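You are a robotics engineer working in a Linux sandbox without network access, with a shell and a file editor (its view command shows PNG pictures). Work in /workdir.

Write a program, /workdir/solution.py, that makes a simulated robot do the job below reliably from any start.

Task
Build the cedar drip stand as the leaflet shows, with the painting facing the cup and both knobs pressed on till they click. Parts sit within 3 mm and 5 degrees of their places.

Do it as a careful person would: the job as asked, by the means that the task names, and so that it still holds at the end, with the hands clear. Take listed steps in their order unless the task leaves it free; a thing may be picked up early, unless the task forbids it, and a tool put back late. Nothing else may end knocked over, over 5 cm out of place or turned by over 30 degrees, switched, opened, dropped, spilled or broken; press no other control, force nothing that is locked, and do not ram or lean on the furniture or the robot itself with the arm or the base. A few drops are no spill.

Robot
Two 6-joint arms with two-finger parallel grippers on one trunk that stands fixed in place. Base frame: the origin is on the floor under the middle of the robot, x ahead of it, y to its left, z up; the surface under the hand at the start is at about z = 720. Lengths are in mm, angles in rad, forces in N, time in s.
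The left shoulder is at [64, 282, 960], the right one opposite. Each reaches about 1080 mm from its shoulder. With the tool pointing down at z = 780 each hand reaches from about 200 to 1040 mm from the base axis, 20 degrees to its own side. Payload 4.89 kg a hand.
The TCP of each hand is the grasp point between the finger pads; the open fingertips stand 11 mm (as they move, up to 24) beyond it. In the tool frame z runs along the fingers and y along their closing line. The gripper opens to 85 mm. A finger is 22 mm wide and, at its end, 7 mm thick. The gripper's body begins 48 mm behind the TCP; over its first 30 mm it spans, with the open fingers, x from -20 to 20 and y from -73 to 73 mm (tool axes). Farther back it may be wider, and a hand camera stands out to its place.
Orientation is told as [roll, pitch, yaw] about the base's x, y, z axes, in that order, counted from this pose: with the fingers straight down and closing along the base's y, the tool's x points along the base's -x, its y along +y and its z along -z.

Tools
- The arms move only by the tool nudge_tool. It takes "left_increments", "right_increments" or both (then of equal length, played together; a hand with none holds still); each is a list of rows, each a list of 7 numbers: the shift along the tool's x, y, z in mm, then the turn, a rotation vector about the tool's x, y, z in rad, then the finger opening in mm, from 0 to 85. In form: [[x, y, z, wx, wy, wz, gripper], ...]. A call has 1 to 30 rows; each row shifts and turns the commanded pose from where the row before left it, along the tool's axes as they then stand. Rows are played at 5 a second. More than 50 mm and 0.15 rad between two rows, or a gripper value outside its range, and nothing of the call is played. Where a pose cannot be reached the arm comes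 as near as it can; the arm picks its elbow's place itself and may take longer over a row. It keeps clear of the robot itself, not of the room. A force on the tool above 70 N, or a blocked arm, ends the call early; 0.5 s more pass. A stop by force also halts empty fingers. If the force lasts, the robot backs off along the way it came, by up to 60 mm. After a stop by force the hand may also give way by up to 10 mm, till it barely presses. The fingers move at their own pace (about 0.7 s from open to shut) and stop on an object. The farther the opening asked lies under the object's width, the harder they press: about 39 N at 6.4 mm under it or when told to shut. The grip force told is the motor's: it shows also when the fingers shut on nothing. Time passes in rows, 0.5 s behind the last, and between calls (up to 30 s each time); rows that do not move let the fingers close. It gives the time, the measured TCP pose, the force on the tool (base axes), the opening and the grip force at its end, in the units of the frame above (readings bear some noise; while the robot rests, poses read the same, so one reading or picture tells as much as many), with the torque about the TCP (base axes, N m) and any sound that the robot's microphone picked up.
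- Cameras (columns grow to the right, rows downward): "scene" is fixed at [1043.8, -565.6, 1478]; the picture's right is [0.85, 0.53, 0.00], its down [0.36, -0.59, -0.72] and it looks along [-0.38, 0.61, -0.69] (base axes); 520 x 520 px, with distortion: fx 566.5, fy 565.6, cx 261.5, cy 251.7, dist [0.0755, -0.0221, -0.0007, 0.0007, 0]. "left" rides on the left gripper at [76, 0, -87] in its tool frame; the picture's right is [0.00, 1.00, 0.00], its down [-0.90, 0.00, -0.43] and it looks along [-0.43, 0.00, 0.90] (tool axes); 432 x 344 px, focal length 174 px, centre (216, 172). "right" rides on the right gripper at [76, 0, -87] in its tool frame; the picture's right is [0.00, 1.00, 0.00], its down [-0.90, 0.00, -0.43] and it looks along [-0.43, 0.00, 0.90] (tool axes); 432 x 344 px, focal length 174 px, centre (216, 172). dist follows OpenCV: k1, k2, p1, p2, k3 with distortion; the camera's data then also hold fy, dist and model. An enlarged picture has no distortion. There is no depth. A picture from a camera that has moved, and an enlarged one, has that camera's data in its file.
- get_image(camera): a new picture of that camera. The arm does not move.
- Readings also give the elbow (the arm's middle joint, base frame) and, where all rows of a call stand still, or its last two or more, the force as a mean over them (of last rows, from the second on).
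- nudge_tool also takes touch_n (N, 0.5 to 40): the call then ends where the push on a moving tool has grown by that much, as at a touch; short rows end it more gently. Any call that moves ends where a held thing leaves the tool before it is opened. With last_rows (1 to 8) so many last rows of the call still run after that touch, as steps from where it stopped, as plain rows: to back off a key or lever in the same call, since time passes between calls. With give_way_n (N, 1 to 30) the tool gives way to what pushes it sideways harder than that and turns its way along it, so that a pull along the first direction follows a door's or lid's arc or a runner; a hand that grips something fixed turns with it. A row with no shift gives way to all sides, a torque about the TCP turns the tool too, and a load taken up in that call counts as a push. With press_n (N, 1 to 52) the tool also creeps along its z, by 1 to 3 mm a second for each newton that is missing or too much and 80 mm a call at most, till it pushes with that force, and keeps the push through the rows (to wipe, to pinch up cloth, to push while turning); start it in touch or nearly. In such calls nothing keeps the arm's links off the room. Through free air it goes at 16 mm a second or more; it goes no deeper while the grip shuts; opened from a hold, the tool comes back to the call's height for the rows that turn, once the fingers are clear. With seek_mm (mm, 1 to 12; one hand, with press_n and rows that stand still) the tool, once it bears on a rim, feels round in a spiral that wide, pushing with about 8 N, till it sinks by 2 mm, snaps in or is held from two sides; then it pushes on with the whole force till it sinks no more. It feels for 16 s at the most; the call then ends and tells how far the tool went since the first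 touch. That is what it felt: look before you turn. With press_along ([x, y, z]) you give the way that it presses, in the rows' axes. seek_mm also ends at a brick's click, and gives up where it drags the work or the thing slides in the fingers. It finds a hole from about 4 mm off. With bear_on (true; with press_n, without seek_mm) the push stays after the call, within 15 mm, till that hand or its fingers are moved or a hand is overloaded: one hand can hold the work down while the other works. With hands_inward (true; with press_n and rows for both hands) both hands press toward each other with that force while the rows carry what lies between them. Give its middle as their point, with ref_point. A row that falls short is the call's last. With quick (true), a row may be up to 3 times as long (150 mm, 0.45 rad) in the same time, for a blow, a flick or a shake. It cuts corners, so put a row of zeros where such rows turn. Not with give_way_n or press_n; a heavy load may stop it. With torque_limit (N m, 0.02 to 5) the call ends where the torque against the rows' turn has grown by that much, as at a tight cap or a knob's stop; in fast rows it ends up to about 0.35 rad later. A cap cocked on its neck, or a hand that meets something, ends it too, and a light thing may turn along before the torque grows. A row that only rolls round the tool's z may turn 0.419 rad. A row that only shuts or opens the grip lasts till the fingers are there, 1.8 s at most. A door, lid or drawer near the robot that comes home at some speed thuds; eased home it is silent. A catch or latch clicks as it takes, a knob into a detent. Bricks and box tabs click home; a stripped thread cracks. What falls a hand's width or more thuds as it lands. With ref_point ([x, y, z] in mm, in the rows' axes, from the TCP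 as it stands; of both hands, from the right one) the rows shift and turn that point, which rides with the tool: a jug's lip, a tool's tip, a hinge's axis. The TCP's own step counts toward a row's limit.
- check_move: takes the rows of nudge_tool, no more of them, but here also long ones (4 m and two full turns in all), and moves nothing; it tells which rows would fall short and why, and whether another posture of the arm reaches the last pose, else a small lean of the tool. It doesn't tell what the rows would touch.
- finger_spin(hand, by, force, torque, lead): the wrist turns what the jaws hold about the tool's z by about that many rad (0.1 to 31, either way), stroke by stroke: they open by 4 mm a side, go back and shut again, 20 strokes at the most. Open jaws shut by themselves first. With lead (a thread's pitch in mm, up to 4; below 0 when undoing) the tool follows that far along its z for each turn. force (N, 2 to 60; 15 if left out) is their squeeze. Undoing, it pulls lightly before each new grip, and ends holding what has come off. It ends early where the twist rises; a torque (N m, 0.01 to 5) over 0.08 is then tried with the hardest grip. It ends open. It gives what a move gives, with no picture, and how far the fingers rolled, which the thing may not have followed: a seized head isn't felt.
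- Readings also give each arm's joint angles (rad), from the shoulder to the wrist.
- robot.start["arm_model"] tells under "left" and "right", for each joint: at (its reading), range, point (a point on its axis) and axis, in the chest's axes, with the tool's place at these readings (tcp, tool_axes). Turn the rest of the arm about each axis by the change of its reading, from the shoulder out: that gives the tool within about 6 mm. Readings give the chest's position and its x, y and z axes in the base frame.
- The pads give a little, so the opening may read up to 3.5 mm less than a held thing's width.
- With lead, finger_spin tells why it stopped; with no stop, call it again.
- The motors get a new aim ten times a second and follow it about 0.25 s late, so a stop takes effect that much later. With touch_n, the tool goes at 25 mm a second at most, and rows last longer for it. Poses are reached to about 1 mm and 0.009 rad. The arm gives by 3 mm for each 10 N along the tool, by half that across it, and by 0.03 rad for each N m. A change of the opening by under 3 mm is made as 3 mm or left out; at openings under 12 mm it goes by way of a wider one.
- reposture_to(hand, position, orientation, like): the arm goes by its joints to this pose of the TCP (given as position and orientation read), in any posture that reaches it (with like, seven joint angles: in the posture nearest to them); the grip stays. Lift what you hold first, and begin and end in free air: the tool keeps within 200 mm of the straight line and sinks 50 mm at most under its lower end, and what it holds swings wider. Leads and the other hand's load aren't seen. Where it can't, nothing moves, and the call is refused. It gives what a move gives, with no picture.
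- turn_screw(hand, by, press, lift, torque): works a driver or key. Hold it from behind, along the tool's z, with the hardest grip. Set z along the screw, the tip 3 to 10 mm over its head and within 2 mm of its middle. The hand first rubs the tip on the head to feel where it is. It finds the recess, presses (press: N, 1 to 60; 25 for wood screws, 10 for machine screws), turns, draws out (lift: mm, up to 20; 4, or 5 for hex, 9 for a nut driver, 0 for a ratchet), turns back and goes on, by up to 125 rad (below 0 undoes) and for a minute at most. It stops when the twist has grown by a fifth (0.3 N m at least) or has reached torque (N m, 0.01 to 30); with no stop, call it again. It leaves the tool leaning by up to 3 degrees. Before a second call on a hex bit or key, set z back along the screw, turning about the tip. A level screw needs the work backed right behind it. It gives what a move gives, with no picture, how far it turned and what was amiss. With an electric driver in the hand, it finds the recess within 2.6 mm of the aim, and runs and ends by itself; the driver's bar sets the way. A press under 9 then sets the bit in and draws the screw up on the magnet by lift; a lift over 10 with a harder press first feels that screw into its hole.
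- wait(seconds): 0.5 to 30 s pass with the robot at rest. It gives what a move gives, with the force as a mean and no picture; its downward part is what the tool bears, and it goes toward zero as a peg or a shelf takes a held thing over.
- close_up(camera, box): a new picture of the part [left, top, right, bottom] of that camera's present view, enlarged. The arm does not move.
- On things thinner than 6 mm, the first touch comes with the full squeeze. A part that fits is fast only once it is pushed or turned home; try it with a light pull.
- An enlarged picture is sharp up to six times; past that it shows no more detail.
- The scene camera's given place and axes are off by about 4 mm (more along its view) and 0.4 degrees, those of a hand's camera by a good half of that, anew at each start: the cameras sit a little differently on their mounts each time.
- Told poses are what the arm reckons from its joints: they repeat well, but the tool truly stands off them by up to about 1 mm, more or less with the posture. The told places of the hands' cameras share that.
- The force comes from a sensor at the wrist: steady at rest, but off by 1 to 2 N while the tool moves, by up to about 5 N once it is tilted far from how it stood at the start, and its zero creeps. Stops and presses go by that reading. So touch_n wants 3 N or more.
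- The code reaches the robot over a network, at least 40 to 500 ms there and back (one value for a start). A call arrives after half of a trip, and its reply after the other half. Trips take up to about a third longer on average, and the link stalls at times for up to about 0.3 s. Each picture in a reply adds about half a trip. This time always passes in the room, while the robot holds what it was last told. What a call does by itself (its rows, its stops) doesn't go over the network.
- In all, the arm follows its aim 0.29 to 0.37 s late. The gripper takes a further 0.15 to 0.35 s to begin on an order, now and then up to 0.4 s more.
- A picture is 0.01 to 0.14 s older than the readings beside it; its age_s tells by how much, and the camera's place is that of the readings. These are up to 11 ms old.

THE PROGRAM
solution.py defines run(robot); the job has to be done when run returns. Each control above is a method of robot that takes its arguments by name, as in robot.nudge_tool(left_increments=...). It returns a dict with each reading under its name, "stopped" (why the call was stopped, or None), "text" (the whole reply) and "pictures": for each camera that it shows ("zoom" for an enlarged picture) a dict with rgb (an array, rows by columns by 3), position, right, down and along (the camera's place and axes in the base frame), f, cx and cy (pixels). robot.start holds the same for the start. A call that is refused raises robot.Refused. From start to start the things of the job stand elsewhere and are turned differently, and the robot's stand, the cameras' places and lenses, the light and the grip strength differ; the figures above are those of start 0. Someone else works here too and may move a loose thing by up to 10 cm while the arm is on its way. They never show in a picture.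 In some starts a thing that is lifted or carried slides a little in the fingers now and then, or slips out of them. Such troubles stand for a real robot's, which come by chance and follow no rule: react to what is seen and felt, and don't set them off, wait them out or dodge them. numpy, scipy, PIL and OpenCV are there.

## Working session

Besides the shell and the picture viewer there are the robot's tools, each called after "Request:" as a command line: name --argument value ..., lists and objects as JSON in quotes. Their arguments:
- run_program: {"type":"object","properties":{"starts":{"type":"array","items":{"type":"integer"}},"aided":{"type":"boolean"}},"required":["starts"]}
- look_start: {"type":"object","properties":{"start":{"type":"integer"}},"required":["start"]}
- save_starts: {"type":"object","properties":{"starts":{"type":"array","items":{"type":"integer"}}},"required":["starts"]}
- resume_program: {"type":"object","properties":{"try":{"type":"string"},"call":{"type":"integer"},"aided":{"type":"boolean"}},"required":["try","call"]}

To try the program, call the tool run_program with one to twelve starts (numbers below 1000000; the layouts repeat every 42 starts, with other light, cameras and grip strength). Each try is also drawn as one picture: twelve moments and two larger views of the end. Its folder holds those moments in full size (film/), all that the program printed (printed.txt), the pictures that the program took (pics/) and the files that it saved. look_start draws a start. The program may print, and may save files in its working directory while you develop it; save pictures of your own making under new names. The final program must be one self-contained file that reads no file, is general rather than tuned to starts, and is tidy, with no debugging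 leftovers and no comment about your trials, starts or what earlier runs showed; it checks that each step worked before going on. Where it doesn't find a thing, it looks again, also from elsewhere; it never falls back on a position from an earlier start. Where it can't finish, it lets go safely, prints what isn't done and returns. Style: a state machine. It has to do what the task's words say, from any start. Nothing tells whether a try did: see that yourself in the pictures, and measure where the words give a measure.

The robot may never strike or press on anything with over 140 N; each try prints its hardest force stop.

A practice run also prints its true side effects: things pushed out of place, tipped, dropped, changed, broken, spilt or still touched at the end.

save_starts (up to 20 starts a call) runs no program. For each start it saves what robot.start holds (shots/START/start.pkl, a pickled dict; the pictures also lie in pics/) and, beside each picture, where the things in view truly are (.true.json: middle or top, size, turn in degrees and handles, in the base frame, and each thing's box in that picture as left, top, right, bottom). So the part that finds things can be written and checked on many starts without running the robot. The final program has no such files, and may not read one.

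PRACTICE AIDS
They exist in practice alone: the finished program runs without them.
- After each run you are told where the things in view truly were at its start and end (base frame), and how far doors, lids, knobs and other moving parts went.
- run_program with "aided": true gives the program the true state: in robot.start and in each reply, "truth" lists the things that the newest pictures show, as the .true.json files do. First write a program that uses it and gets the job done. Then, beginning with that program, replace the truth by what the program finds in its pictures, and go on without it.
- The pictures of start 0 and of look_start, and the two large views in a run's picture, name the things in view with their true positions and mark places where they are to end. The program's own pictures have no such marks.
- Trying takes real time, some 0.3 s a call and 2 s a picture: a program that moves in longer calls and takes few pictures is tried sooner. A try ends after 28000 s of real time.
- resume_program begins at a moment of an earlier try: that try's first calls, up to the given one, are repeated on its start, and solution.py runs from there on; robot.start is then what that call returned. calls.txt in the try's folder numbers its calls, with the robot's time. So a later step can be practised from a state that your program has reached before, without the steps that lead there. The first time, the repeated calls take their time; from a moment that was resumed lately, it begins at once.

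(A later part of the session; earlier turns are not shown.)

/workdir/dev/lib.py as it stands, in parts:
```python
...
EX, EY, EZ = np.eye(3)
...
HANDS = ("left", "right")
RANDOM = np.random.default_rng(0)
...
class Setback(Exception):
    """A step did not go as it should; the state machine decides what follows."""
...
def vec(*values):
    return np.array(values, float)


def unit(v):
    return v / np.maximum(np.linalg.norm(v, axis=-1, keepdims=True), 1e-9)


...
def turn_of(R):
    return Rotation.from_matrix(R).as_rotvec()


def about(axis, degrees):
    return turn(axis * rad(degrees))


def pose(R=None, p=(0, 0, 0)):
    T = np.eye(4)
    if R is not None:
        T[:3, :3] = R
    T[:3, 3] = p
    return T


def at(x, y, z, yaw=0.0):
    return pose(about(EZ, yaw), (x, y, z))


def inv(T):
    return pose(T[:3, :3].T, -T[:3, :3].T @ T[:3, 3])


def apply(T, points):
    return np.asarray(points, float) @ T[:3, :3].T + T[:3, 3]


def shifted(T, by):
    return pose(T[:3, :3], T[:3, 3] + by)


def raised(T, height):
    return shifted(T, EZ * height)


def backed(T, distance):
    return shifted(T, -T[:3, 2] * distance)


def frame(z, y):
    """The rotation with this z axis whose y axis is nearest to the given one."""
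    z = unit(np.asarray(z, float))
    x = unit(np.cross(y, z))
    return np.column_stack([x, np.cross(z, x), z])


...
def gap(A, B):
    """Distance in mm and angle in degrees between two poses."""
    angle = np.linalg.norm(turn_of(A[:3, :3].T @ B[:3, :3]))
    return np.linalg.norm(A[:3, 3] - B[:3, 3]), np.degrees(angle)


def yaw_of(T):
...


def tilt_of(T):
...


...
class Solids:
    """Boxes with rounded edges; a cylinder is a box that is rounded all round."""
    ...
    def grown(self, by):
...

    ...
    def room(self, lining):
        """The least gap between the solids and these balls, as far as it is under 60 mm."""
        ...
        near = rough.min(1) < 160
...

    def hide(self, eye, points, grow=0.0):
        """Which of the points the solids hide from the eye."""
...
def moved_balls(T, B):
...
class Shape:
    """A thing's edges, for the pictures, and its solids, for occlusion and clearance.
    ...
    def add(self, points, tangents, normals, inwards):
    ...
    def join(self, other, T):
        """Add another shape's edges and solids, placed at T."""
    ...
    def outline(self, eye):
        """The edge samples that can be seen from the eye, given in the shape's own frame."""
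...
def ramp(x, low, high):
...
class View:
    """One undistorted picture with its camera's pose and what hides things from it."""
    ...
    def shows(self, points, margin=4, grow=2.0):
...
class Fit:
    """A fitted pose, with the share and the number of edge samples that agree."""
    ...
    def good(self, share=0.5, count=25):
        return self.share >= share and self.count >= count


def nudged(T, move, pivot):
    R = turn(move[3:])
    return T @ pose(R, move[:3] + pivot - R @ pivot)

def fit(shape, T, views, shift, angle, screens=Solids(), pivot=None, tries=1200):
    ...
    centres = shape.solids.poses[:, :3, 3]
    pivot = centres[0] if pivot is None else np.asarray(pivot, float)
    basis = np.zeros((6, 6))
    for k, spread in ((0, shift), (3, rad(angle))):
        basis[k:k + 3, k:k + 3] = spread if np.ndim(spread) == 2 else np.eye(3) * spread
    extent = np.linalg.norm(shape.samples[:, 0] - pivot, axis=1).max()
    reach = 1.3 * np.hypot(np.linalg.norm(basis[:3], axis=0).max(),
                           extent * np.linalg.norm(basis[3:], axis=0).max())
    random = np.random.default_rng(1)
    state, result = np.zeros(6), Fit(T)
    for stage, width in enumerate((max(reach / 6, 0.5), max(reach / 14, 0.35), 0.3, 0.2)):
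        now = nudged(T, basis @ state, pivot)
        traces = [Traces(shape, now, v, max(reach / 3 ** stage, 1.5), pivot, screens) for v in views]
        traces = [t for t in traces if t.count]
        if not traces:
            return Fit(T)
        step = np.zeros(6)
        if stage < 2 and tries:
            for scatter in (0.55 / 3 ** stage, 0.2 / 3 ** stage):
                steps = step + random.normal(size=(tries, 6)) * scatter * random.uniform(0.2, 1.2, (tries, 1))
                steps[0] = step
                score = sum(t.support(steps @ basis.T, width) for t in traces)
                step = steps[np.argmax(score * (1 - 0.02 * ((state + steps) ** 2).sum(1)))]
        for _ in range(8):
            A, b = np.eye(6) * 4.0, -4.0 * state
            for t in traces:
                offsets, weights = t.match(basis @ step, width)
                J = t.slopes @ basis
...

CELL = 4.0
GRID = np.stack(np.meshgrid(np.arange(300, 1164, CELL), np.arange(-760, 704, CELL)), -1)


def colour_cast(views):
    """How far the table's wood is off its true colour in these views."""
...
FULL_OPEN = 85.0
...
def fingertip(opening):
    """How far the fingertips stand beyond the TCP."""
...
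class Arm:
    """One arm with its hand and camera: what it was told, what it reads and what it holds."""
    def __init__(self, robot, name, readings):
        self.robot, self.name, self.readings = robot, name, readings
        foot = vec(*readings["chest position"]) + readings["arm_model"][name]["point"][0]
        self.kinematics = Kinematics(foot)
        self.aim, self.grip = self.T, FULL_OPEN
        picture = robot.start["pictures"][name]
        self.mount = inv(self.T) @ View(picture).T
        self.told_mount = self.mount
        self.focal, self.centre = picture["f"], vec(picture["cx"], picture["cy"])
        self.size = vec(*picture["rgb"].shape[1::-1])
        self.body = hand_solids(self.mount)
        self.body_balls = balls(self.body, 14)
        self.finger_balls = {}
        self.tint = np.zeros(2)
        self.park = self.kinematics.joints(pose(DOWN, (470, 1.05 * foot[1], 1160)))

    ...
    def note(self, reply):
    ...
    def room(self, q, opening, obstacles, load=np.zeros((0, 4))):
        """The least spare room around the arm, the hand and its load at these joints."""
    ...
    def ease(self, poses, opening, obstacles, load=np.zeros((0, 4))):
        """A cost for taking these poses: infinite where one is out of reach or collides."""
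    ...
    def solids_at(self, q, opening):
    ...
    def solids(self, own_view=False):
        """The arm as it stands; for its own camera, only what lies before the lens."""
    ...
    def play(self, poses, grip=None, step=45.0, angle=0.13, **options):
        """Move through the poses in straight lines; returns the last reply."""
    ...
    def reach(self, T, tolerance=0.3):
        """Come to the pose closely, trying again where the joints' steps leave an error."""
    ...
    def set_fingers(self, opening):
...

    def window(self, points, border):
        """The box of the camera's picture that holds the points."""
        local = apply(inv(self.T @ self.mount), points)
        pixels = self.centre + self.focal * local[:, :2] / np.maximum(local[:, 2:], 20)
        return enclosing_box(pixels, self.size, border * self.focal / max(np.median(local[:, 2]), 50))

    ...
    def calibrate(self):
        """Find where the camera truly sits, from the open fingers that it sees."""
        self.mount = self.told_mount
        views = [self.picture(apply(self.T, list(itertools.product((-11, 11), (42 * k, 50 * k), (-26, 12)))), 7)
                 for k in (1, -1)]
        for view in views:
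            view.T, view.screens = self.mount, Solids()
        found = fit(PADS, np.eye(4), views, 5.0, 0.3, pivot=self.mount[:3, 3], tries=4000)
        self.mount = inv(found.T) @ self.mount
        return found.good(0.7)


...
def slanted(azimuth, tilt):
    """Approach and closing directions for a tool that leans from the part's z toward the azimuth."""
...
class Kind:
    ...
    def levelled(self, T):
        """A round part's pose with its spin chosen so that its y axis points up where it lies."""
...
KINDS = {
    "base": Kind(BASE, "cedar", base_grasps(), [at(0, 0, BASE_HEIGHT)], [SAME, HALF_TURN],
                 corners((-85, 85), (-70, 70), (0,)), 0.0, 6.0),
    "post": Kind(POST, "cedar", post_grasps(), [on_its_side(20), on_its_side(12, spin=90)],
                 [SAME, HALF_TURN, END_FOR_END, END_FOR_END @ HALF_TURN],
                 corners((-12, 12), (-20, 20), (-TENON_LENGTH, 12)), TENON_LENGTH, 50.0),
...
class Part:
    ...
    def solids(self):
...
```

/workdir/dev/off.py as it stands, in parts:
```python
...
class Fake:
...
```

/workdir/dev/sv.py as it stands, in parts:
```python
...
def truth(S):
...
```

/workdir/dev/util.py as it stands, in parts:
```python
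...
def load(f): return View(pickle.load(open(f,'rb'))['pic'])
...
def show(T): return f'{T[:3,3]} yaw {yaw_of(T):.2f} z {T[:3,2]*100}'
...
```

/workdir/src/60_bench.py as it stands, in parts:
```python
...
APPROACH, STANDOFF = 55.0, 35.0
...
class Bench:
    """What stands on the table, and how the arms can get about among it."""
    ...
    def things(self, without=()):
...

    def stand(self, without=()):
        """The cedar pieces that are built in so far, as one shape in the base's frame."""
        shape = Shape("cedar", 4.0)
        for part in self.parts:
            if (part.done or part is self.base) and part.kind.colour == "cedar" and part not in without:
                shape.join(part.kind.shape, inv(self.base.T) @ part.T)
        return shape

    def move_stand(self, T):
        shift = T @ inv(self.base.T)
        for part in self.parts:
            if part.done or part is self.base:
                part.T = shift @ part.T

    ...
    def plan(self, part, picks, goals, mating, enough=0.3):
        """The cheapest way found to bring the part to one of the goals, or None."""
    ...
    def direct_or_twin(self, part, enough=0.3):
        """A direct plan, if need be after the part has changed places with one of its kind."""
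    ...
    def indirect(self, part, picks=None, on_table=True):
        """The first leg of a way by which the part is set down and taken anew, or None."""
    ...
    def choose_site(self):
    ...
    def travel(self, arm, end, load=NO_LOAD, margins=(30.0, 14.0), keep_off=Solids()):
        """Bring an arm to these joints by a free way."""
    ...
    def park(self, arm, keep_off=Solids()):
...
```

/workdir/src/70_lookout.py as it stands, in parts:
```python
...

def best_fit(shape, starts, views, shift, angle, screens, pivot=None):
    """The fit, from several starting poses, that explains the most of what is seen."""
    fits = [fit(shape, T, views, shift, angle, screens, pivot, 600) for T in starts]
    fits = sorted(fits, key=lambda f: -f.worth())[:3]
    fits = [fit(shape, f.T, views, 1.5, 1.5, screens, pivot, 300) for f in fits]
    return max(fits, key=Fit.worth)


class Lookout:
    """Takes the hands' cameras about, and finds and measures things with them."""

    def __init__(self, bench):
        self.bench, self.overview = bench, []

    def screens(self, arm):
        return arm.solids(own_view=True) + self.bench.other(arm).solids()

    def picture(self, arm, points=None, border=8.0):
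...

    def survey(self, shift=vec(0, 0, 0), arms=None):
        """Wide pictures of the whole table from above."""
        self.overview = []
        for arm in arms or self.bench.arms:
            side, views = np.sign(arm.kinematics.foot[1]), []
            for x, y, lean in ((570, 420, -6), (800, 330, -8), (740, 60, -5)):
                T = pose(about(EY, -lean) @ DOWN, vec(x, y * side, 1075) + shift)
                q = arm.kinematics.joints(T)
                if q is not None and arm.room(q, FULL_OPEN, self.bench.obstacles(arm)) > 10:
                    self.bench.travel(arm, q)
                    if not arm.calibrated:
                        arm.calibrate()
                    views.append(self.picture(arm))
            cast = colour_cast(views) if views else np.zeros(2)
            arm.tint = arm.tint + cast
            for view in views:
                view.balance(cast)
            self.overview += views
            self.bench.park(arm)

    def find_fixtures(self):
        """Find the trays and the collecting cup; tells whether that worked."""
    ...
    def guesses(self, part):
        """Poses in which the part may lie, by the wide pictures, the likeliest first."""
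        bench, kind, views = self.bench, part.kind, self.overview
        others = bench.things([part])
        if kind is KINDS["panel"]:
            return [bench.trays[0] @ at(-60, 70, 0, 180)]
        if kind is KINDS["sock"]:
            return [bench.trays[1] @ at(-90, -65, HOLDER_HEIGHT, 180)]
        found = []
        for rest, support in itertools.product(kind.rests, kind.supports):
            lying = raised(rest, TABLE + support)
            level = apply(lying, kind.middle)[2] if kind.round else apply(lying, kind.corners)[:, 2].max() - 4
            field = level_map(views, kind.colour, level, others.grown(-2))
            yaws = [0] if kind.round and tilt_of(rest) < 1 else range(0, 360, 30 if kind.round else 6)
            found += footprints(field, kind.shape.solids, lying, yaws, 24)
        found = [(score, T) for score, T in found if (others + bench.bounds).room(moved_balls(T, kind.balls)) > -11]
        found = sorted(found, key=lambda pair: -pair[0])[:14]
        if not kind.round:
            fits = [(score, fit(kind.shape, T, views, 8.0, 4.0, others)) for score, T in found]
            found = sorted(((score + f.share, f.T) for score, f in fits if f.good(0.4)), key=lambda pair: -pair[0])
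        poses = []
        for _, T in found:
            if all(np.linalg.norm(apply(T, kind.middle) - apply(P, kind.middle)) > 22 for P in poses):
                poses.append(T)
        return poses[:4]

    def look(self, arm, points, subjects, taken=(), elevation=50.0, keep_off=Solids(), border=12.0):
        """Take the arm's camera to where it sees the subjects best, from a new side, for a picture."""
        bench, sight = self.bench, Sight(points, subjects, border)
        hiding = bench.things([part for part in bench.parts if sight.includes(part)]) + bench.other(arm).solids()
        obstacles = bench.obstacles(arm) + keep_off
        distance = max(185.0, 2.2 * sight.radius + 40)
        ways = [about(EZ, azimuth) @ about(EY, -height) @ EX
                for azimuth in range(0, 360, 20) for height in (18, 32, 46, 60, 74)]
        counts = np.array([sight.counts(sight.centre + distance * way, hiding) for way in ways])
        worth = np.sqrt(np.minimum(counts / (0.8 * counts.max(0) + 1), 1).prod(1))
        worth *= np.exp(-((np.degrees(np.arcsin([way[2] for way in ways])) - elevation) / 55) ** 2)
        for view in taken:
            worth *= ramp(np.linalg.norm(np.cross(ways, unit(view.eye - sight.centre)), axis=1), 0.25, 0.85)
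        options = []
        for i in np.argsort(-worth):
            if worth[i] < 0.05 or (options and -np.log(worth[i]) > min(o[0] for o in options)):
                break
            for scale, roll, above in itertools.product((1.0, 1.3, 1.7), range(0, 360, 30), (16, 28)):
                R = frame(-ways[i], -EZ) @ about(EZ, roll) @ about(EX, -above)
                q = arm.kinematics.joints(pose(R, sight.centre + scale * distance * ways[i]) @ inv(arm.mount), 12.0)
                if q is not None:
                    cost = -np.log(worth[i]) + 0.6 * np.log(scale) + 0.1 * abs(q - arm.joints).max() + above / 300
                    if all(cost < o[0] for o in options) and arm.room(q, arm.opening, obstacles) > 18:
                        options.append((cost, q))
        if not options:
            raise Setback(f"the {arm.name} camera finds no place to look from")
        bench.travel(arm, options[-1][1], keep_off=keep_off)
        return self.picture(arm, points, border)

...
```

```bash
cd /workdir && python - <<'EOF'
p='src/30_vision.py'; s=open(p).read()
s=s.replace('''        return self.share >= share and self.count >= count
''','''        return self.share >= share and self.count >= count

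    def worth(self):
        """Agreeing samples less those that disagree, to choose between fits."""
        return self.count * (self.share - 0.45)
''')
s=s.replace('''    random = np.random.default_rng(1)
''','').replace("step + random.normal(size=(tries, 6)) * scatter * random.uniform","step + RANDOM.normal(size=(tries, 6)) * scatter * RANDOM.uniform")
s=s.replace('''

CELL = 4.0''','''

class Subject:
    """A shape in the pose where it is thought to be, with all else that may hide it."""

    def __init__(self, shape, T, screens):
        self.shape, self.T, self.screens = shape, T, screens

    def visible(self, eye, centre, radius):
        """The points of its edges, around the centre, that show from the eye."""
        points = apply(self.T, self.shape.outline(apply(inv(self.T), eye))[:, 0])
        points = points[np.linalg.norm(points - centre, axis=1) < radius]
        return points[~self.screens.hide(eye, points, -0.8)]

    def fit(self, views, shift, angle, pivot, starts=None):
        """The fit, from one or several starting poses, that explains the most of what is seen."""
        fits = [fit(self.shape, T, views, shift, angle, self.screens, pivot, 800) for T in starts or [self.T]]
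        fits = sorted(fits, key=lambda f: -f.worth())[:3]
        if starts:
            fits = [fit(self.shape, f.T, views, np.multiply(shift, 0.3), np.multiply(angle, 0.3), self.screens, pivot, 400)
                    for f in fits]
        return max(fits, key=Fit.worth)


CELL = 4.0''')
open(p,'w').write(s)

p='src/60_bench.py'; s=open(p).read()
old=s[s.index('    def stand(self, without=()):'):s.index('    def move_stand(self, T):')]
s=s.replace(old,'''    def subject(self, part):
        return Subject(part.kind.shape, part.T, self.things([part]))

    def stand(self, without=None):
        """The cedar pieces that are built in so far, as one subject in the base's frame."""
        shape = Shape("cedar", 4.0)
        pieces = [p for p in self.parts if p.done and p.kind.colour == "cedar" and p is not without]
        for part in pieces:
            shape.join(part.kind.shape, inv(self.base.T) @ part.T)
        return Subject(shape, self.base.T, self.things(pieces))

''')
s=s.replace('''            if part.done or part is self.base:
                part.T = shift @ part.T''','''            if part.done:
                part.T = shift @ part.T''')
open(p,'w').write(s)

p='src/70_lookout.py'; s=open(p).read()
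old=s[s.index('def best_fit('):s.index('class Lookout:')]
s=s.replace(old,'''WAYS = np.array([about(EZ, azimuth) @ about(EY, -height) @ EX
                 for azimuth in range(0, 360, 20) for height in (18, 32, 46, 60, 74)])
KNOB_AXES = [EZ, -EZ] + [about(EZ, yaw) @ about(EY, tilt) @ EZ
                         for tilt, step in ((86, 24), (45, 45), (130, 45)) for yaw in range(0, 360, step)]


class Sight:
    """A piece of the scene, given by points around it, and the subjects to be seen in it."""

    def __init__(self, points, border, subjects):
        self.points, self.border, self.subjects = points, border, subjects
        self.centre = (points.min(0) + points.max(0)) / 2
        self.radius = np.linalg.norm(points - self.centre, axis=1).max() + border
        self.distance = max(185.0, 2.2 * self.radius + 20)
        self.seen = [[s.visible(self.centre + self.distance * way, self.centre, self.radius) for s in subjects]
                     for way in WAYS]
        self.plenty = 0.75 * np.max([[len(points) for points in row] for row in self.seen], 0) + 1

    def worth(self, eye, counts, taken):
        """From 0 to 1, what a view from the eye adds to those already taken."""
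        value = np.sqrt(np.minimum(np.array(counts) / self.plenty, 1).prod())
        for view in taken:
            value *= ramp(np.linalg.norm(np.cross(unit(eye - self.centre), unit(view.eye - self.centre))), 0.25, 0.85)
        return value

    def worth_of(self, view, taken):
        counts = [view.shows(s.visible(view.eye, self.centre, self.radius)).sum() for s in self.subjects]
        return self.worth(view.eye, counts, taken)


''')
old=s[s.index('    def screens(self, arm):'):s.index('    def survey(')]
s=s.replace(old,'''    def picture(self, arm, sight=None):
        view = arm.picture(sight.points, sight.border) if sight else arm.picture()
        view.screens = view.screens + self.bench.other(arm).solids()
        return view

''')
old=s[s.index('    def look(self, arm'):]
s=s.replace(old,'''    def look(self, arm, sight, taken, elevation, keep_off=Solids()):
        """Take the arm's camera to where it adds the most to the views taken, for a picture."""
        bench = self.bench
        other, obstacles = bench.other(arm).solids(), bench.obstacles(arm) + keep_off
        eyes = sight.centre + sight.distance * WAYS
        worth = np.array([sight.worth(eye, [(~other.hide(eye, points)).sum() for points in row], taken)
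                          for eye, row in zip(eyes, sight.seen)])
        worth *= np.exp(-((np.degrees(np.arcsin(WAYS[:, 2])) - elevation) / 55) ** 2)
        least, best = 3.0, None
        for i in np.argsort(-worth):
            if worth[i] < np.exp(-least):
                break
            for scale, roll, above in itertools.product((1.0, 1.3, 1.7), range(0, 360, 30), (16, 28)):
                R = frame(-WAYS[i], -EZ) @ about(EZ, roll) @ about(EX, -above)
                q = arm.kinematics.joints(pose(R, sight.centre + scale * sight.distance * WAYS[i]) @ inv(arm.mount), 12)
                if q is not None:
                    cost = 0.6 * np.log(scale) - np.log(worth[i]) + 0.1 * abs(q - arm.joints).max() + above / 300
                    if cost < least and arm.room(q, arm.opening, obstacles) > 18:
                        least, best = cost, q
        if best is None:
            return None
        bench.travel(arm, best, keep_off=keep_off)
        return self.picture(arm, sight)

    def two_views(self, sight, movers, elevation, keep_off=Solids()):
        """Pictures of the sight from two sides, from where the cameras are if that will do."""
        views = []
        for arm in self.bench.arms:
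            if np.linalg.norm(arm.T[:3, 3] - sight.centre) < 1.8 * sight.distance and arm.sees(sight.centre):
                view = self.picture(arm, sight)
                if sight.worth_of(view, views) > 0.45:
                    views.append(view)
        for arm in movers:
            while len(views) < 2:
                view = self.look(arm, sight, views, elevation, keep_off)
                if view is None:
                    break
                views.append(view)
        if not views:
            raise Setback("no camera finds a place to look from")
        return views

    def examine(self, part, guess):
        """Look at a part closely from two sides; tells whether it is there, and notes its pose."""
        bench, kind = self.bench, part.kind
        part.T, middle = guess, apply(guess, kind.middle)
        arms = sorted(bench.arms, key=lambda arm: np.linalg.norm(middle - arm.kinematics.foot))
        bench.park(arms[1])
        subject = bench.subject(part)
        views = self.two_views(Sight(apply(guess, kind.corners), 16.0, [subject]), arms, 52.0)
        if kind.round:
            turns = [guess[:3, :3]] + [frame(axis, vec(0.1, 0.2, 1)) for axis in KNOB_AXES]
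            found = subject.fit(views, 9.0, (16, 16, 0.1), kind.middle, [pose(R, middle - R @ kind.middle) for R in turns])
        else:
            found = subject.fit(views, 9.0, 7.0, kind.middle, [guess @ twin for twin in kind.twins])
        part.T = kind.levelled(found.T) if found.good() else None
        return part.T is not None

    def anchor(self, views, centre, without=None, shift=3.0):
        """Set each view right by the stand that it shows; returns those for which that worked."""
        bench, stand = self.bench, self.bench.stand(without)
        pivot = apply(inv(stand.T), centre)
        fits = [stand.fit([view], (shift, shift, 0.5), (0.25, 0.25, shift / 3), pivot) for view in views]
        kept = [(view, found) for view, found in zip(views, fits) if found.good(0.5, 20)]
        if kept:
            surest = max((found for _, found in kept), key=Fit.worth).T
            T = at(0, 0, stand.T[2, 3], yaw_of(surest))
            bench.move_stand(shifted(T, (apply(surest, pivot) - apply(T, pivot)) * (1, 1, 0)))
        for view, found in kept:
            view.T = bench.base.T @ inv(found.T) @ view.T
        return [view for view, _ in kept]
''')
s=s.replace("itertools.product(kind.rests, kind.supports)","itertools.product(kind.rests, (4,) if kind.round else (2, 18))")
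open(p,'w').write(s)

p='src/40_arm.py'; s=open(p).read()
s=s.replace('''        self.tint = np.zeros(2)
''','''        self.tint, self.calibrated = np.zeros(2), False
''')
s=s.replace('''        self.mount = inv(found.T) @ self.mount
        return found.good(0.7)
''','''        self.calibrated = found.good(0.7)
        if self.calibrated:
            self.mount = inv(found.T) @ self.mount
''')
s=s.replace('''        self.mount = self.told_mount
''','').replace('''        self.told_mount = self.mount
''','')
s=s.replace('''    def window(self, points, border):''','''    def sees(self, point):
        """Whether the point lies well within the camera's picture."""
        local = apply(inv(self.T @ self.mount), point)
        return (abs(local[:2]) * self.focal < 0.45 * self.size * local[2]).all()

    def window(self, points, border):''')
open(p,'w').write(s)
EOF
cat > src/80_builder.py <<'EOF'


# ---------------------------------------------------------------- the job

MOST_SETBACKS = 8


class Builder:
    """The state machine. Each state is a method that returns the next state, or None at the end."""

    def __init__(self, robot):
        readings = dict(robot.start)
        self.robot = robot
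        self.bench = Bench([Arm(robot, name, readings) for name in HANDS])
        self.lookout = Lookout(self.bench)
        self.part, self.plan, self.hold = None, None, None
        self.setbacks, self.tries = 0, 0

    def run(self):
        state = self.start
        while state:
            try:
                state = state()
            except (Setback, self.robot.Refused) as trouble:
                print(f"setback with the {self.part.name if self.part else 'bench'}: {trouble}")
                self.setbacks += 1
                state = self.recover if self.setbacks <= MOST_SETBACKS else self.give_up

    # ---- helpers

    @property
    def arm(self):
        return self.plan.arm

    def tool_goal(self, height=0.0):
        """The tool's pose that brings the held part this far above its goal."""
        return raised(self.plan.goal @ inv(self.hold), height)

    def check_hold(self):
        if abs(self.arm.opening - self.plan.grasp.width + 1) > 4.5:
            self.hold, self.part.T = None, None
            raise Setback("it is not between the fingers")

    def glide(self, T, touch=5.0, step=2.5):
        """Go straight to T slowly; tells whether something was touched on the way."""
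        return bool(self.arm.play([T], step=step, touch_n=touch)["stopped"])

    def way_ahead(self):
        """The room that the working arm needs to set its part down and back off."""
        arm, P = self.arm, self.tool_goal()
        poses = [raised(P, h) for h in np.linspace(0, self.part.kind.entry + STANDOFF, 3)] + [backed(P, APPROACH)]
        joints = [arm.kinematics.joints(T, 0.0) for T in poses]
        return sum((arm.solids_at(q, self.plan.grasp.opening) for q in joints if q is not None), Solids()).grown(15.0)

    # ---- states

    def start(self):
        """Look over the table and choose where the stand is to be built."""
        bench, lookout = self.bench, self.lookout
        for arm in bench.arms:
            arm.play([raised(arm.aim, max(1070 - arm.aim[2, 3], 0))], FULL_OPEN)
        for arm in bench.arms:
            bench.park(arm)
        lookout.survey()
        if not lookout.find_fixtures():
            raise Setback("the trays are not found")
        for part in sorted(bench.parts, key=lambda p: p.kind.round):
            part.T = next(iter(lookout.guesses(part)), None)
        for part in bench.parts:
            if part.kind is KINDS["post"] and part.T is not None:
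                lookout.examine(part, part.T)
        bench.choose_site()
        return self.next_step

    def next_step(self):
        self.part = next((part for part in self.bench.parts if not part.done), None)
        return self.locate if self.part else None

    def locate(self):
        """Find the part: where it was last seen, else wherever new wide pictures suggest."""
        part, lookout = self.part, self.lookout
        if part.T is not None and lookout.examine(part, part.T):
            return self.choose_way
        lookout.survey(RANDOM.uniform(-1, 1, 3) * (50, 60, 0))
        if any(lookout.examine(part, guess) for guess in lookout.guesses(part)):
            return self.choose_way
        raise Setback("it is not found")

    def choose_way(self):
        bench, part = self.bench, self.part
        seen = part.T
        self.plan = bench.direct_or_twin(part) or bench.indirect(part)
        if not self.plan:
            raise Setback("no grasp is found for it")
        return self.grasp if part.T is seen else self.locate

    def grasp(self):
        bench, part, arm, grasp = self.bench, self.part, self.arm, self.plan.grasp
        bench.park(bench.other(arm))
        arm.set_fingers(grasp.opening)
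        bench.travel(arm, arm.kinematics.joints(backed(part.T @ grasp.T, APPROACH)))
        subject = bench.subject(part)
        view = self.lookout.picture(arm, Sight(apply(part.T, part.kind.corners), 12.0, [subject]))
        found = subject.fit([view], 2.0, 1.0, part.kind.middle)
        if found.count > 40 and not found.good(0.42):
            raise Setback("it is no longer where it was")
        G = part.T @ grasp.T
        lift = bench.lift(part, part.T)
        if part is bench.base:
            if not self.glide(raised(G, -8), 3.0) or abs(arm.T[2, 3] - G[2, 3] + 4) > 3:
                raise Setback("the fingers do not meet its top face")
            arm.play([raised(arm.aim, arm.T[2, 3] + 3.5 - arm.aim[2, 3])])
        elif self.glide(G, step=4.0) and gap(arm.T, G)[0] > 3:
            raise Setback("the fingers meet something on their way to it")
        arm.set_fingers(grasp.width - 9)
        self.hold, part.T = inv(grasp.T), None
        self.check_hold()
        arm.play([raised(arm.aim, lift)], step=12.0)
        self.check_hold()
        return self.carry

    def carry(self):
        bench, part, arm = self.bench, self.part, self.arm
        if not self.plan.mating:
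            self.feel_hold()
        height = part.kind.entry + STANDOFF if self.plan.mating else min(part.kind.lift, STANDOFF)
        part.T, self.tries = None, 0
        bench.travel(arm, arm.kinematics.joints(self.tool_goal(height), 0.0), moved_balls(self.hold, part.kind.balls),
                     (5.0,) if part is bench.base else (30.0, 14.0))
        self.check_hold()
        return self.align if self.plan.mating else self.set_down

    def feel_hold(self):
        """See by the hand's own camera how the part lies in the fingers."""
        part, arm = self.part, self.arm
        part.T = arm.T @ self.hold
        subject = self.bench.subject(part)
        view = self.lookout.picture(arm, Sight(apply(part.T, part.kind.corners), 20.0, [subject]))
        found = subject.fit([view], 3.0, (2, 2, 8) if part is self.bench.base else 3.0, self.plan.grasp.T[:3, 3], [part.T])
        if found.good():
            self.hold = inv(arm.T) @ found.T

    def set_down(self):
        self.glide(self.tool_goal(-6), 4.0)
        self.check_hold()
        if (self.arm.T @ self.hold)[2, 3] - self.plan.goal[2, 3] > 6:
            raise Setback("something is in the way where it is to be set down")
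        return self.release

    def measure_hold(self, rough):
        """See the held part and the stand in the same pictures, and so where the one is to the other."""
        bench, part, arm, kind = self.bench, self.part, self.arm, self.part.kind
        part.T = arm.T @ self.hold
        seat = inv(bench.base.T) @ self.plan.goal
        points = np.vstack([apply(part.T, kind.corners if rough else kind.joint),
                            apply(raised(self.plan.goal, kind.entry - 12), kind.joint)])
        sight = Sight(points, 18.0 if rough else 12.0, [bench.subject(part), bench.stand()])
        views = self.lookout.two_views(sight, [bench.other(arm)], 35.0, self.way_ahead())
        views = self.lookout.anchor(views, sight.centre, shift=6.0 if rough else 2.0)
        if not views:
            raise Setback("the stand is not where it was")
        self.plan.goal = bench.base.T @ seat
        axes = inv(self.hold)[:3, :3]
        spin = vec(1, 1, 0.01 if kind.round else 1)[:, None]
        if rough:
            starts = [arm.T @ pose(about(EY, angle)) @ self.hold for angle in (0, -12, 12)]
            found = bench.subject(part).fit(views, axes * (9, 4, 9), spin * axes * (3, 9, 3), inv(self.hold)[:3, 3], starts)
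        else:
            found = bench.subject(part).fit(views, 2.0, spin * np.eye(3) * 1.0, kind.joint.mean(0))
        if not found.good(0.45):
            raise Setback("it is not made out in the fingers")
        self.hold, part.T = inv(arm.T) @ found.T, found.T

    def align(self):
        arm, entry = self.arm, self.part.kind.entry
        self.measure_hold(rough=True)
        arm.play([self.tool_goal(entry + STANDOFF)], step=20.0)
        if self.glide(self.tool_goal(entry + 8), step=4.0):
            self.check_hold()
            raise Setback("it meets something above its seat")
        self.measure_hold(rough=False)
        return self.insert

    def insert(self):
        arm, entry = self.arm, self.part.kind.entry
        arm.reach(self.tool_goal(entry + 2))
        self.glide(self.tool_goal(-4), 6.0)
        self.check_hold()
        short = (arm.T @ self.hold)[2, 3] - self.plan.goal[2, 3]
        print(f"DEV short {short:.1f}")
        if short < (entry - 3 if self.part.kind is KINDS["knob"] else 1.8):
            return self.release
        self.tries += 1
        if self.tries > 5:
            raise Setback("it does not go into its seat")
        arm.play([raised(arm.aim, entry + 8 - short)], step=6.0)
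        self.measure_hold(rough=False)
        return self.insert

    def release(self):
        arm, part = self.arm, self.part
        part.T, self.hold = arm.T @ self.hold, None
        arm.set_fingers(self.plan.grasp.opening)
        arm.play([backed(arm.aim, APPROACH)], step=12.0)
        if not self.plan.final:
            return self.locate
        return self.press if part.kind is KINDS["knob"] else self.check

    def press(self):
        """Push the knob home with the shut fingertips."""
        bench, part = self.bench, self.part
        ball, options = apply(part.T, (0, 0, 20.5)), []
        obstacles = {arm: bench.obstacles(arm, [part], parked=True) for arm in bench.arms}
        for arm, tilt, azimuth, roll in itertools.product(bench.arms, (0, 10, 20, 30), range(0, 360, 45), (0, 90, 180, 270)):
            R = frame(*slanted(azimuth, tilt)) @ about(EZ, roll)
            T = pose(R, ball - R[:, 2] * (11.5 + fingertip(0)))
            options.append((tilt / 15 + arm.ease([raised(T, 30), raised(T, -12)], 0.0, obstacles[arm]), arm.name, arm, T))
        cost, _, arm, T = min(options, key=lambda option: option[0])
        if cost == np.inf:
            raise Setback("no hand can press it")
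        self.plan.arm = arm
        bench.park(bench.other(arm))
        bench.travel(arm, arm.kinematics.joints(raised(T, 30)))
        arm.set_fingers(0)
        self.glide(raised(T, -14), 4.0)
        print("DEV touched", (arm.T[:3, 3] - T[:3, 3]).round(1))
        reply = arm.play([arm.aim] * 12, press_n=50.0, press_along=[*map(float, arm.aim[:3, :3].T @ -EZ)])
        print("DEV pressed", (arm.T[:3, 3] - T[:3, 3]).round(1), reply["text"])
        arm.play([raised(T, 30)], step=12.0)
        arm.set_fingers(FULL_OPEN)
        part.T = self.plan.goal
        return self.check

    def check(self):
        """See whether the part sits where it should."""
        bench, part, kind = self.bench, self.part, self.part.kind
        if part is bench.base:
            if not self.lookout.examine(part, part.T):
                raise Setback("it is lost from sight")
            distance, degrees = gap(part.T, bench.site)
            part.done = distance < 8 and degrees < 4 and tilt_of(part.T) < 1.5
            if part.done:
                part.T = at(*part.T[:3, 3], yaw_of(part.T))
            return self.next_step
        seat = inv(bench.base.T) @ self.plan.goal
        part.T = self.plan.goal
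        sight = Sight(apply(part.T, kind.corners), 16.0, [bench.subject(part), bench.stand()])
        views = self.lookout.two_views(sight, [bench.other(self.arm), self.arm], 40.0)
        views = self.lookout.anchor(views, sight.centre, shift=5.0)
        part.T = bench.base.T @ seat
        found = bench.subject(part).fit(views, 4.0, (3, 3, 0.01 if kind.round else 3), kind.middle)
        distance, degrees = gap(found.T, part.T)
        print(f"DEV check {part.name} {distance:.2f} {degrees:.2f}", (inv(part.T) @ found.T)[:3, 3].round(2), found.share)
        if not found.good(0.45) or distance > 2.2 or degrees > 3.5:
            raise Setback("it does not sit in its place")
        part.T, part.done, self.setbacks = found.T, True, 0
        return self.next_step

    def recover(self):
        return self.give_up

    def give_up(self):
        print("not done:", ", ".join(part.name for part in self.bench.parts if not part.done))
        return None


def run(robot):
    Builder(robot).run()
EOF
cat > dev/debug.py <<'EOF'


# ======================================================= development wrapper
import pickle, time, os, traceback, sys
np.set_printoptions(suppress=True, precision=2, linewidth=200)
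DEV = dict(n=0, calls=0, log=open('log.txt', 'w'), fits=0)
def L(*a): print(*a, file=DEV['log'], flush=True)
def _show(T): return 'None' if T is None else f'{T[:3,3].round(1)} yaw {yaw_of(T):.1f} z {T[:3,2].round(3)}'
def _pack(v): return dict(rgb=v.rgb.astype(np.uint8), T=v.T.copy(), f=v.f, centre=v.centre, screens=(v.screens.poses, v.screens.halves, v.screens.radii), tint=getattr(v, 'tint', (0, 0)))
_balance = View.balance
def balance(self, tint):
    self.tint = np.add(getattr(self, 'tint', (0, 0)), tint); _balance(self, tint)
View.balance = balance
_sfit = Subject.fit
def sfit(self, views, shift, angle, pivot, starts=None):
    t = time.process_time(); f = _sfit(self, views, shift, angle, pivot, starts); DEV['fits'] += 1
    name = next((k for k, v in KINDS.items() if v.shape is self.shape), 'stand')
    d = inv(self.T) @ f.T
    L(f'   fit#{DEV["fits"]} {name} views {len(views)} share {f.share:.2f} n {f.count} moved {apply(d, pivot) - pivot} {np.degrees(turn_of(d[:3,:3]))} {time.process_time()-t:.1f}s')
    sh = self.shape
    pickle.dump(dict(name=name, views=[_pack(v) for v in views], T=self.T, found=f.T, share=f.share, shift=shift, angle=angle, pivot=pivot, starts=starts,
                     screens=(self.screens.poses, self.screens.halves, self.screens.radii),
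                     shape=None if name != 'stand' else (sh.samples, sh.lathes, (sh.solids.poses, sh.solids.halves, sh.solids.radii), (sh.screens.poses, sh.screens.halves, sh.screens.radii))),
                open(f'fit{DEV["fits"]:03d}.pkl', 'wb'))
    return f
Subject.fit = sfit
_survey = Lookout.survey
def survey(self, *a, **k):
    _survey(self, *a, **k); DEV['n'] += 1
    pickle.dump([_pack(v) for v in self.overview], open(f'survey{DEV["n"]}.pkl', 'wb'))
Lookout.survey = survey
class Spy:
    def __init__(s, r): s.r = r; s.start = r.start; s.Refused = r.Refused
    def __getattr__(s, k):
        def call(**kw):
            DEV['calls'] += 1; out = getattr(s.r, k)(**kw)
            if k not in ('close_up', 'get_image'):
                h = 'left' if 'left_increments' in kw else 'right'; rows = kw.get(h + '_increments', [])
                opts = {a: b for a, b in kw.items() if 'incr' not in a}
                extra = {a: b for a, b in out.items() if 'sound' in a or 'hear' in a}
                L(f'  {DEV["calls"]} t={out.get("clock")} {k[:5]} {h[0]} n={len(rows)} {opts or ""} p={np.array(out[h+"_position"])} F={np.array(out[h+"_ft_force"])} o={out[h+"_opening"]} {(out["stopped"] or "")[:110]} {extra or ""}')
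            return out
        return call
def _snapshot(b):
    be = b.bench; S = lambda s: (s.poses, s.halves, s.radii)
    return dict(parts=[(p.T, p.done, p.seat) for p in be.parts], fixtures=S(be.fixtures), bounds=S(be.bounds), middle=be.middle, trays=be.trays, bare=be.bare_wood, site=be.site,
                arms=[(a.mount, a.tint, a.aim, a.grip, a.calibrated) for a in be.arms], start={k: v for k, v in b.robot.start.items() if k != 'truth'}, calls=DEV['calls'])
def _restore(b, s):
    be = b.bench
    for p, (T, done, seat) in zip(be.parts, s['parts']): p.T, p.done, p.seat = T, done, seat
    be.fixtures, be.bounds, be.middle, be.trays, be.bare_wood, be.site = Solids(*s['fixtures']), Solids(*s['bounds']), s['middle'], s['trays'], s['bare'], s['site']
    for a, v in zip(be.arms, s['arms']): a.mount, a.tint, a.aim, a.grip, a.calibrated = v
def _wrap(name):
    f = getattr(Builder, name)
    def g(self):
        L(f'== {name} [{self.part.name if self.part else ""}] call {DEV["calls"]} cpu {time.process_time():.0f}')
        if name == 'next_step':
            pickle.dump(_snapshot(self), open(f'snap{DEV["calls"]}.pkl', 'wb'))
            if STOP_AFTER and any(p.done and p.name == STOP_AFTER for p in self.bench.parts): return None
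        try: out = f(self)
        except Setback as e: L('!! SETBACK', e); raise
        if name == 'start':
            for p in self.bench.parts: L('   ', p.name, _show(p.T))
            L('    site', _show(self.bench.site))
        if name == 'locate': L('    at', _show(self.part.T))
        if name == 'choose_way':
            p = self.plan; L(f'    plan {p.arm.name} cost {p.cost:.2f} final {p.final} mating {p.mating} grasp {p.grasp.T[:3,3].round()} z {p.grasp.T[:3,2].round(2)} x {p.grasp.T[:3,0].round(2)} goal {_show(p.goal)}')
        return out
    setattr(Builder, name, g)
for _n in STATES: 
    if hasattr(Builder, _n): _wrap(_n)
def run(robot):
    spy = Spy(robot)
    if RESUME:
        s = pickle.load(open(RESUME, 'rb')); now = dict(robot.start); spy.start = s['start']; DEV['calls'] = s['calls']
        b = Builder(spy); b.bench.arms[0].note(robot.wait(seconds=0.5)); DEV['calls'] += 1; _restore(b, s); b.start, real = b.next_step, b.start
    else: b = Builder(spy)
    try: b.run()
    except Exception: L(traceback.format_exc()); print(traceback.format_exc()[-600:])
    L('END calls', DEV['calls'], 'cpu', time.process_time())
EOF
cat > mk.sh <<'EOF'
#!/bin/bash
# usage: mk.sh [STOP_AFTER] [RESUME]
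cd /workdir; ./build.sh
{ cat dev/lib.py; echo; echo "STOP_AFTER='$1'; RESUME='$2'"; echo "STATES='start next_step locate choose_way grasp carry set_down align insert release press check recover give_up inspect find_stand put_aside'.split()"; cat dev/debug.py; } > solution.py
python -m py_compile solution.py && python -m pyflakes dev/lib.py 2>/dev/null; true
EOF
chmod +x mk.sh; ./mk.sh
cat > dev/fs.py <<'EOF'
from off import *
for S in map(int,sys.argv[1:]):
    r=Fake(); rd=dict(r.start); arms=[Arm(r,h,rd) for h in HANDS]; b=Bench(arms); lk=Lookout(b)
    vs=survey(S)[:6]
    for g in (vs[:3],vs[3:]):
        c=colour_cast(g)
        for v in g: v.balance(c)
    lk.overview=vs; t=time.time(); ok=lk.find_fixtures(); tr=truth(S)['things']
    print(S,ok,show(b.middle),len(b.fixtures.radii),f'{time.time()-t:.1f}s')
    for p in sorted(b.parts,key=lambda p:p.kind.round):
        g=lk.guesses(p); p.T=g[0] if g else None
        key={'base':'base','top board':'top board'}.get(p.name,p.name.split()[-1]); key='blue cup' if key=='cup' else 'coffee sock' if key=='sock' else key
        C=[np.array(x['centre']) for x in tr if key in x['name'] and 'post board' not in x['name']]
        print('   ',p.name,[round(min([np.linalg.norm(apply(T,p.kind.middle)-c) for c in C]+[999]),1) for T in g],end='')
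    print(f' {time.time()-t:.1f}s')
EOF
cd dev; python fs.py 1 2 3 6 7 9 11 13 17 19
```

```text
1 True [698.24  81.3  720.  ] yaw 0.74 z [  0.   0. 100.] 11 2.0s
    base [np.float64(0.7), np.float64(257.7), np.float64(570.4)]    first post [np.float64(0.7), np.float64(0.6)]    second post [np.float64(0.7), np.float64(813.5), np.float64(774.7)]    panel [np.float64(0.7)]    top board [np.float64(0.6), np.float64(258.1), np.float64(411.9)]    sock [np.float64(0.9)]    cup [999, np.float64(307.9), 999, np.float64(6.2)]    first knob [np.float64(2.2), np.float64(8.9), np.float64(607.4), np.float64(469.5)]    second knob [np.float64(8.9), np.float64(607.4), np.float64(469.5), np.float64(568.9)] 24.3s
2 True [ 778.25 -118.56  720.  ] yaw -0.72 z [  0.   0. 100.] 11 1.4s
    base [np.float64(1.5), np.float64(242.5)]    first post [np.float64(1.6)]    second post []    panel [np.float64(1.9)]    top board [np.float64(1.6), np.float64(244.4), np.float64(564.7), np.float64(512.0)]    sock [np.float64(1.9)]    cup [np.float64(3.5), np.float64(639.3), np.float64(252.7)]    first knob [np.float64(11.4), np.float64(5.1), np.float64(517.4), np.float64(624.1)]    second knob [np.float64(5.1), np.float64(517.4), np.float64(624.1), np.float64(864.8)] 22.7s
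3 True [778.98  21.63 720.  ] yaw -0.42 z [  0.   0. 100.] 11 1.4s
    base [np.float64(0.8), np.float64(242.0)]    first post [np.float64(6.4), np.float64(1.4)]    second post [np.float64(1.6)]    panel [np.float64(0.3)]    top board [np.float64(1.2), np.float64(240.4), np.float64(640.6), np.float64(634.5)]    sock [np.float64(0.7)]    cup [999, 999, np.float64(615.4), np.float64(3.9)]    first knob [np.float64(3.2), np.float64(436.9), np.float64(7.8), np.float64(535.6)]    second knob [np.float64(436.9), np.float64(7.8), np.float64(535.6), np.float64(336.0)] 24.1s
6 True [792.38  25.33 720.  ] yaw -1.57 z [  0.   0. 100.] 11 1.7s
    base [np.float64(1.0), np.float64(240.1)]    first post [np.float64(0.8)]    second post [np.float64(0.6)]    panel [np.float64(0.8)]    top board [np.float64(0.8), np.float64(241.3), np.float64(546.9)]    sock [np.float64(1.8)]    cup [999, 999, np.float64(2.7), np.float64(686.0)]    first knob [np.float64(3.2), np.float64(4.9), np.float64(562.6), np.float64(606.8)]    second knob [np.float64(4.9), np.float64(562.6), np.float64(606.8), np.float64(397.7)] 25.4s
7 True [834.4 -66.8 720. ] yaw -0.05 z [  0.   0. 100.] 11 1.8s
    base [np.float64(3.3), np.float64(240.1)]    first post [np.float64(2.2), np.float64(2.5)]    second post [np.float64(2.6)]    panel [np.float64(2.9)]    top board [np.float64(3.9), np.float64(241.3), np.float64(540.2), np.float64(860.2)]    sock [np.float64(2.1)]    cup [np.float64(5.5), np.float64(603.2), np.float64(233.2)]    first knob [np.float64(4.5), np.float64(4.4), np.float64(779.8), np.float64(591.1)]    second knob [np.float64(4.4), np.float64(779.8), np.float64(591.1), np.float64(811.4)] 26.7s
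9 True [780.48  31.06 720.  ] yaw -0.92 z [  0.   0. 100.] 11 1.7s
    base [np.float64(1.4), np.float64(263.7)]    first post [np.float64(4.1), np.float64(9.3)]    second post [np.float64(9.4)]    panel [np.float64(1.1)]    top board [np.float64(2.2), np.float64(264.2)]    sock [np.float64(1.6)]    cup [999, 999, np.float64(6.7), np.float64(209.0)]    first knob [np.float64(4.5), np.float64(8.3), np.float64(877.5), np.float64(555.8)]    second knob [np.float64(8.3), np.float64(877.5), np.float64(555.8), np.float64(391.1)] 25.8s
11 True [755.65  27.64 720.  ] yaw 2.24 z [  0.   0. 100.] 11 1.9s
    base [np.float64(0.9), np.float64(514.9), np.float64(240.9), np.float64(517.3)]    first post [np.float64(7.0), np.float64(8.4), np.float64(409.3)]    second post [np.float64(1.6), np.float64(409.4)]    panel [np.float64(1.4)]    top board [np.float64(2.1), np.float64(239.9), np.float64(649.3)]    sock [np.float64(0.6)]    cup [999, 999, np.float64(4.3), np.float64(309.9)]    first knob [np.float64(2.2), np.float64(7.5), np.float64(675.7), np.float64(719.4)]    second knob [np.float64(7.5), np.float64(675.7), np.float64(719.4), np.float64(431.6)] 24.8s
13 True [ 680.54 -116.91  720.  ] yaw 1.37 z [  0.   0. 100.] 11 1.3s
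    base [np.float64(1.3), np.float64(242.2), np.float64(517.4), np.float64(634.7)]    first post [np.float64(0.9), np.float64(412.8)]    second post [np.float64(423.6)]    panel [np.float64(0.8)]    top board [np.float64(1.6), np.float64(243.5), np.float64(693.3), np.float64(485.6)]    sock [np.float64(1.5)]    cup [np.float64(633.2), np.float64(256.3), np.float64(273.8), np.float64(9.6)]    first knob [np.float64(2.0), np.float64(9.2), np.float64(556.4), np.float64(497.3)]    second knob [np.float64(9.2), np.float64(556.4), np.float64(497.3), np.float64(381.8)] 21.5s
17 True [ 690.99 -122.76  720.  ] yaw -0.69 z [  0.   0. 100.] 10 1.6s
    base [np.float64(1.0), np.float64(259.9)]    first post [np.float64(0.5), np.float64(404.7), np.float64(411.0)]    second post [np.float64(1.0), np.float64(411.1), np.float64(417.1)]    panel [np.float64(0.8)]    top board [np.float64(1.6), np.float64(258.6), np.float64(705.3), np.float64(695.3)]    sock [np.float64(0.8)]    cup [np.float64(727.2), np.float64(330.4), np.float64(321.0), np.float64(5.3)]    first knob [np.float64(4.3), np.float64(2.2), np.float64(362.3), np.float64(695.5)]    second knob [np.float64(2.2), np.float64(362.3), np.float64(695.5), np.float64(642.7)] 23.6s
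19 True [ 735.35 -115.18  720.  ] yaw -0.11 z [  0.   0. 100.] 10 1.6s
    base [np.float64(1.6), np.float64(475.8), np.float64(249.7), np.float64(549.0)]    first post [np.float64(0.6), np.float64(550.2), np.float64(810.7), np.float64(484.4)]    second post [np.float64(752.2), np.float64(484.4), np.float64(511.1), np.float64(808.2)]    panel [np.float64(0.6)]    top board [np.float64(1.4), np.float64(249.1), np.float64(508.9), np.float64(775.2)]    sock [np.float64(1.3)]    cup [np.float64(4.8), np.float64(180.7), np.float64(542.6)]    first knob [np.float64(2.2), np.float64(483.6), np.float64(704.4), np.float64(5.7)]    second knob [np.float64(483.6), np.float64(704.4), np.float64(5.7), np.float64(516.0)] 24.2s
```

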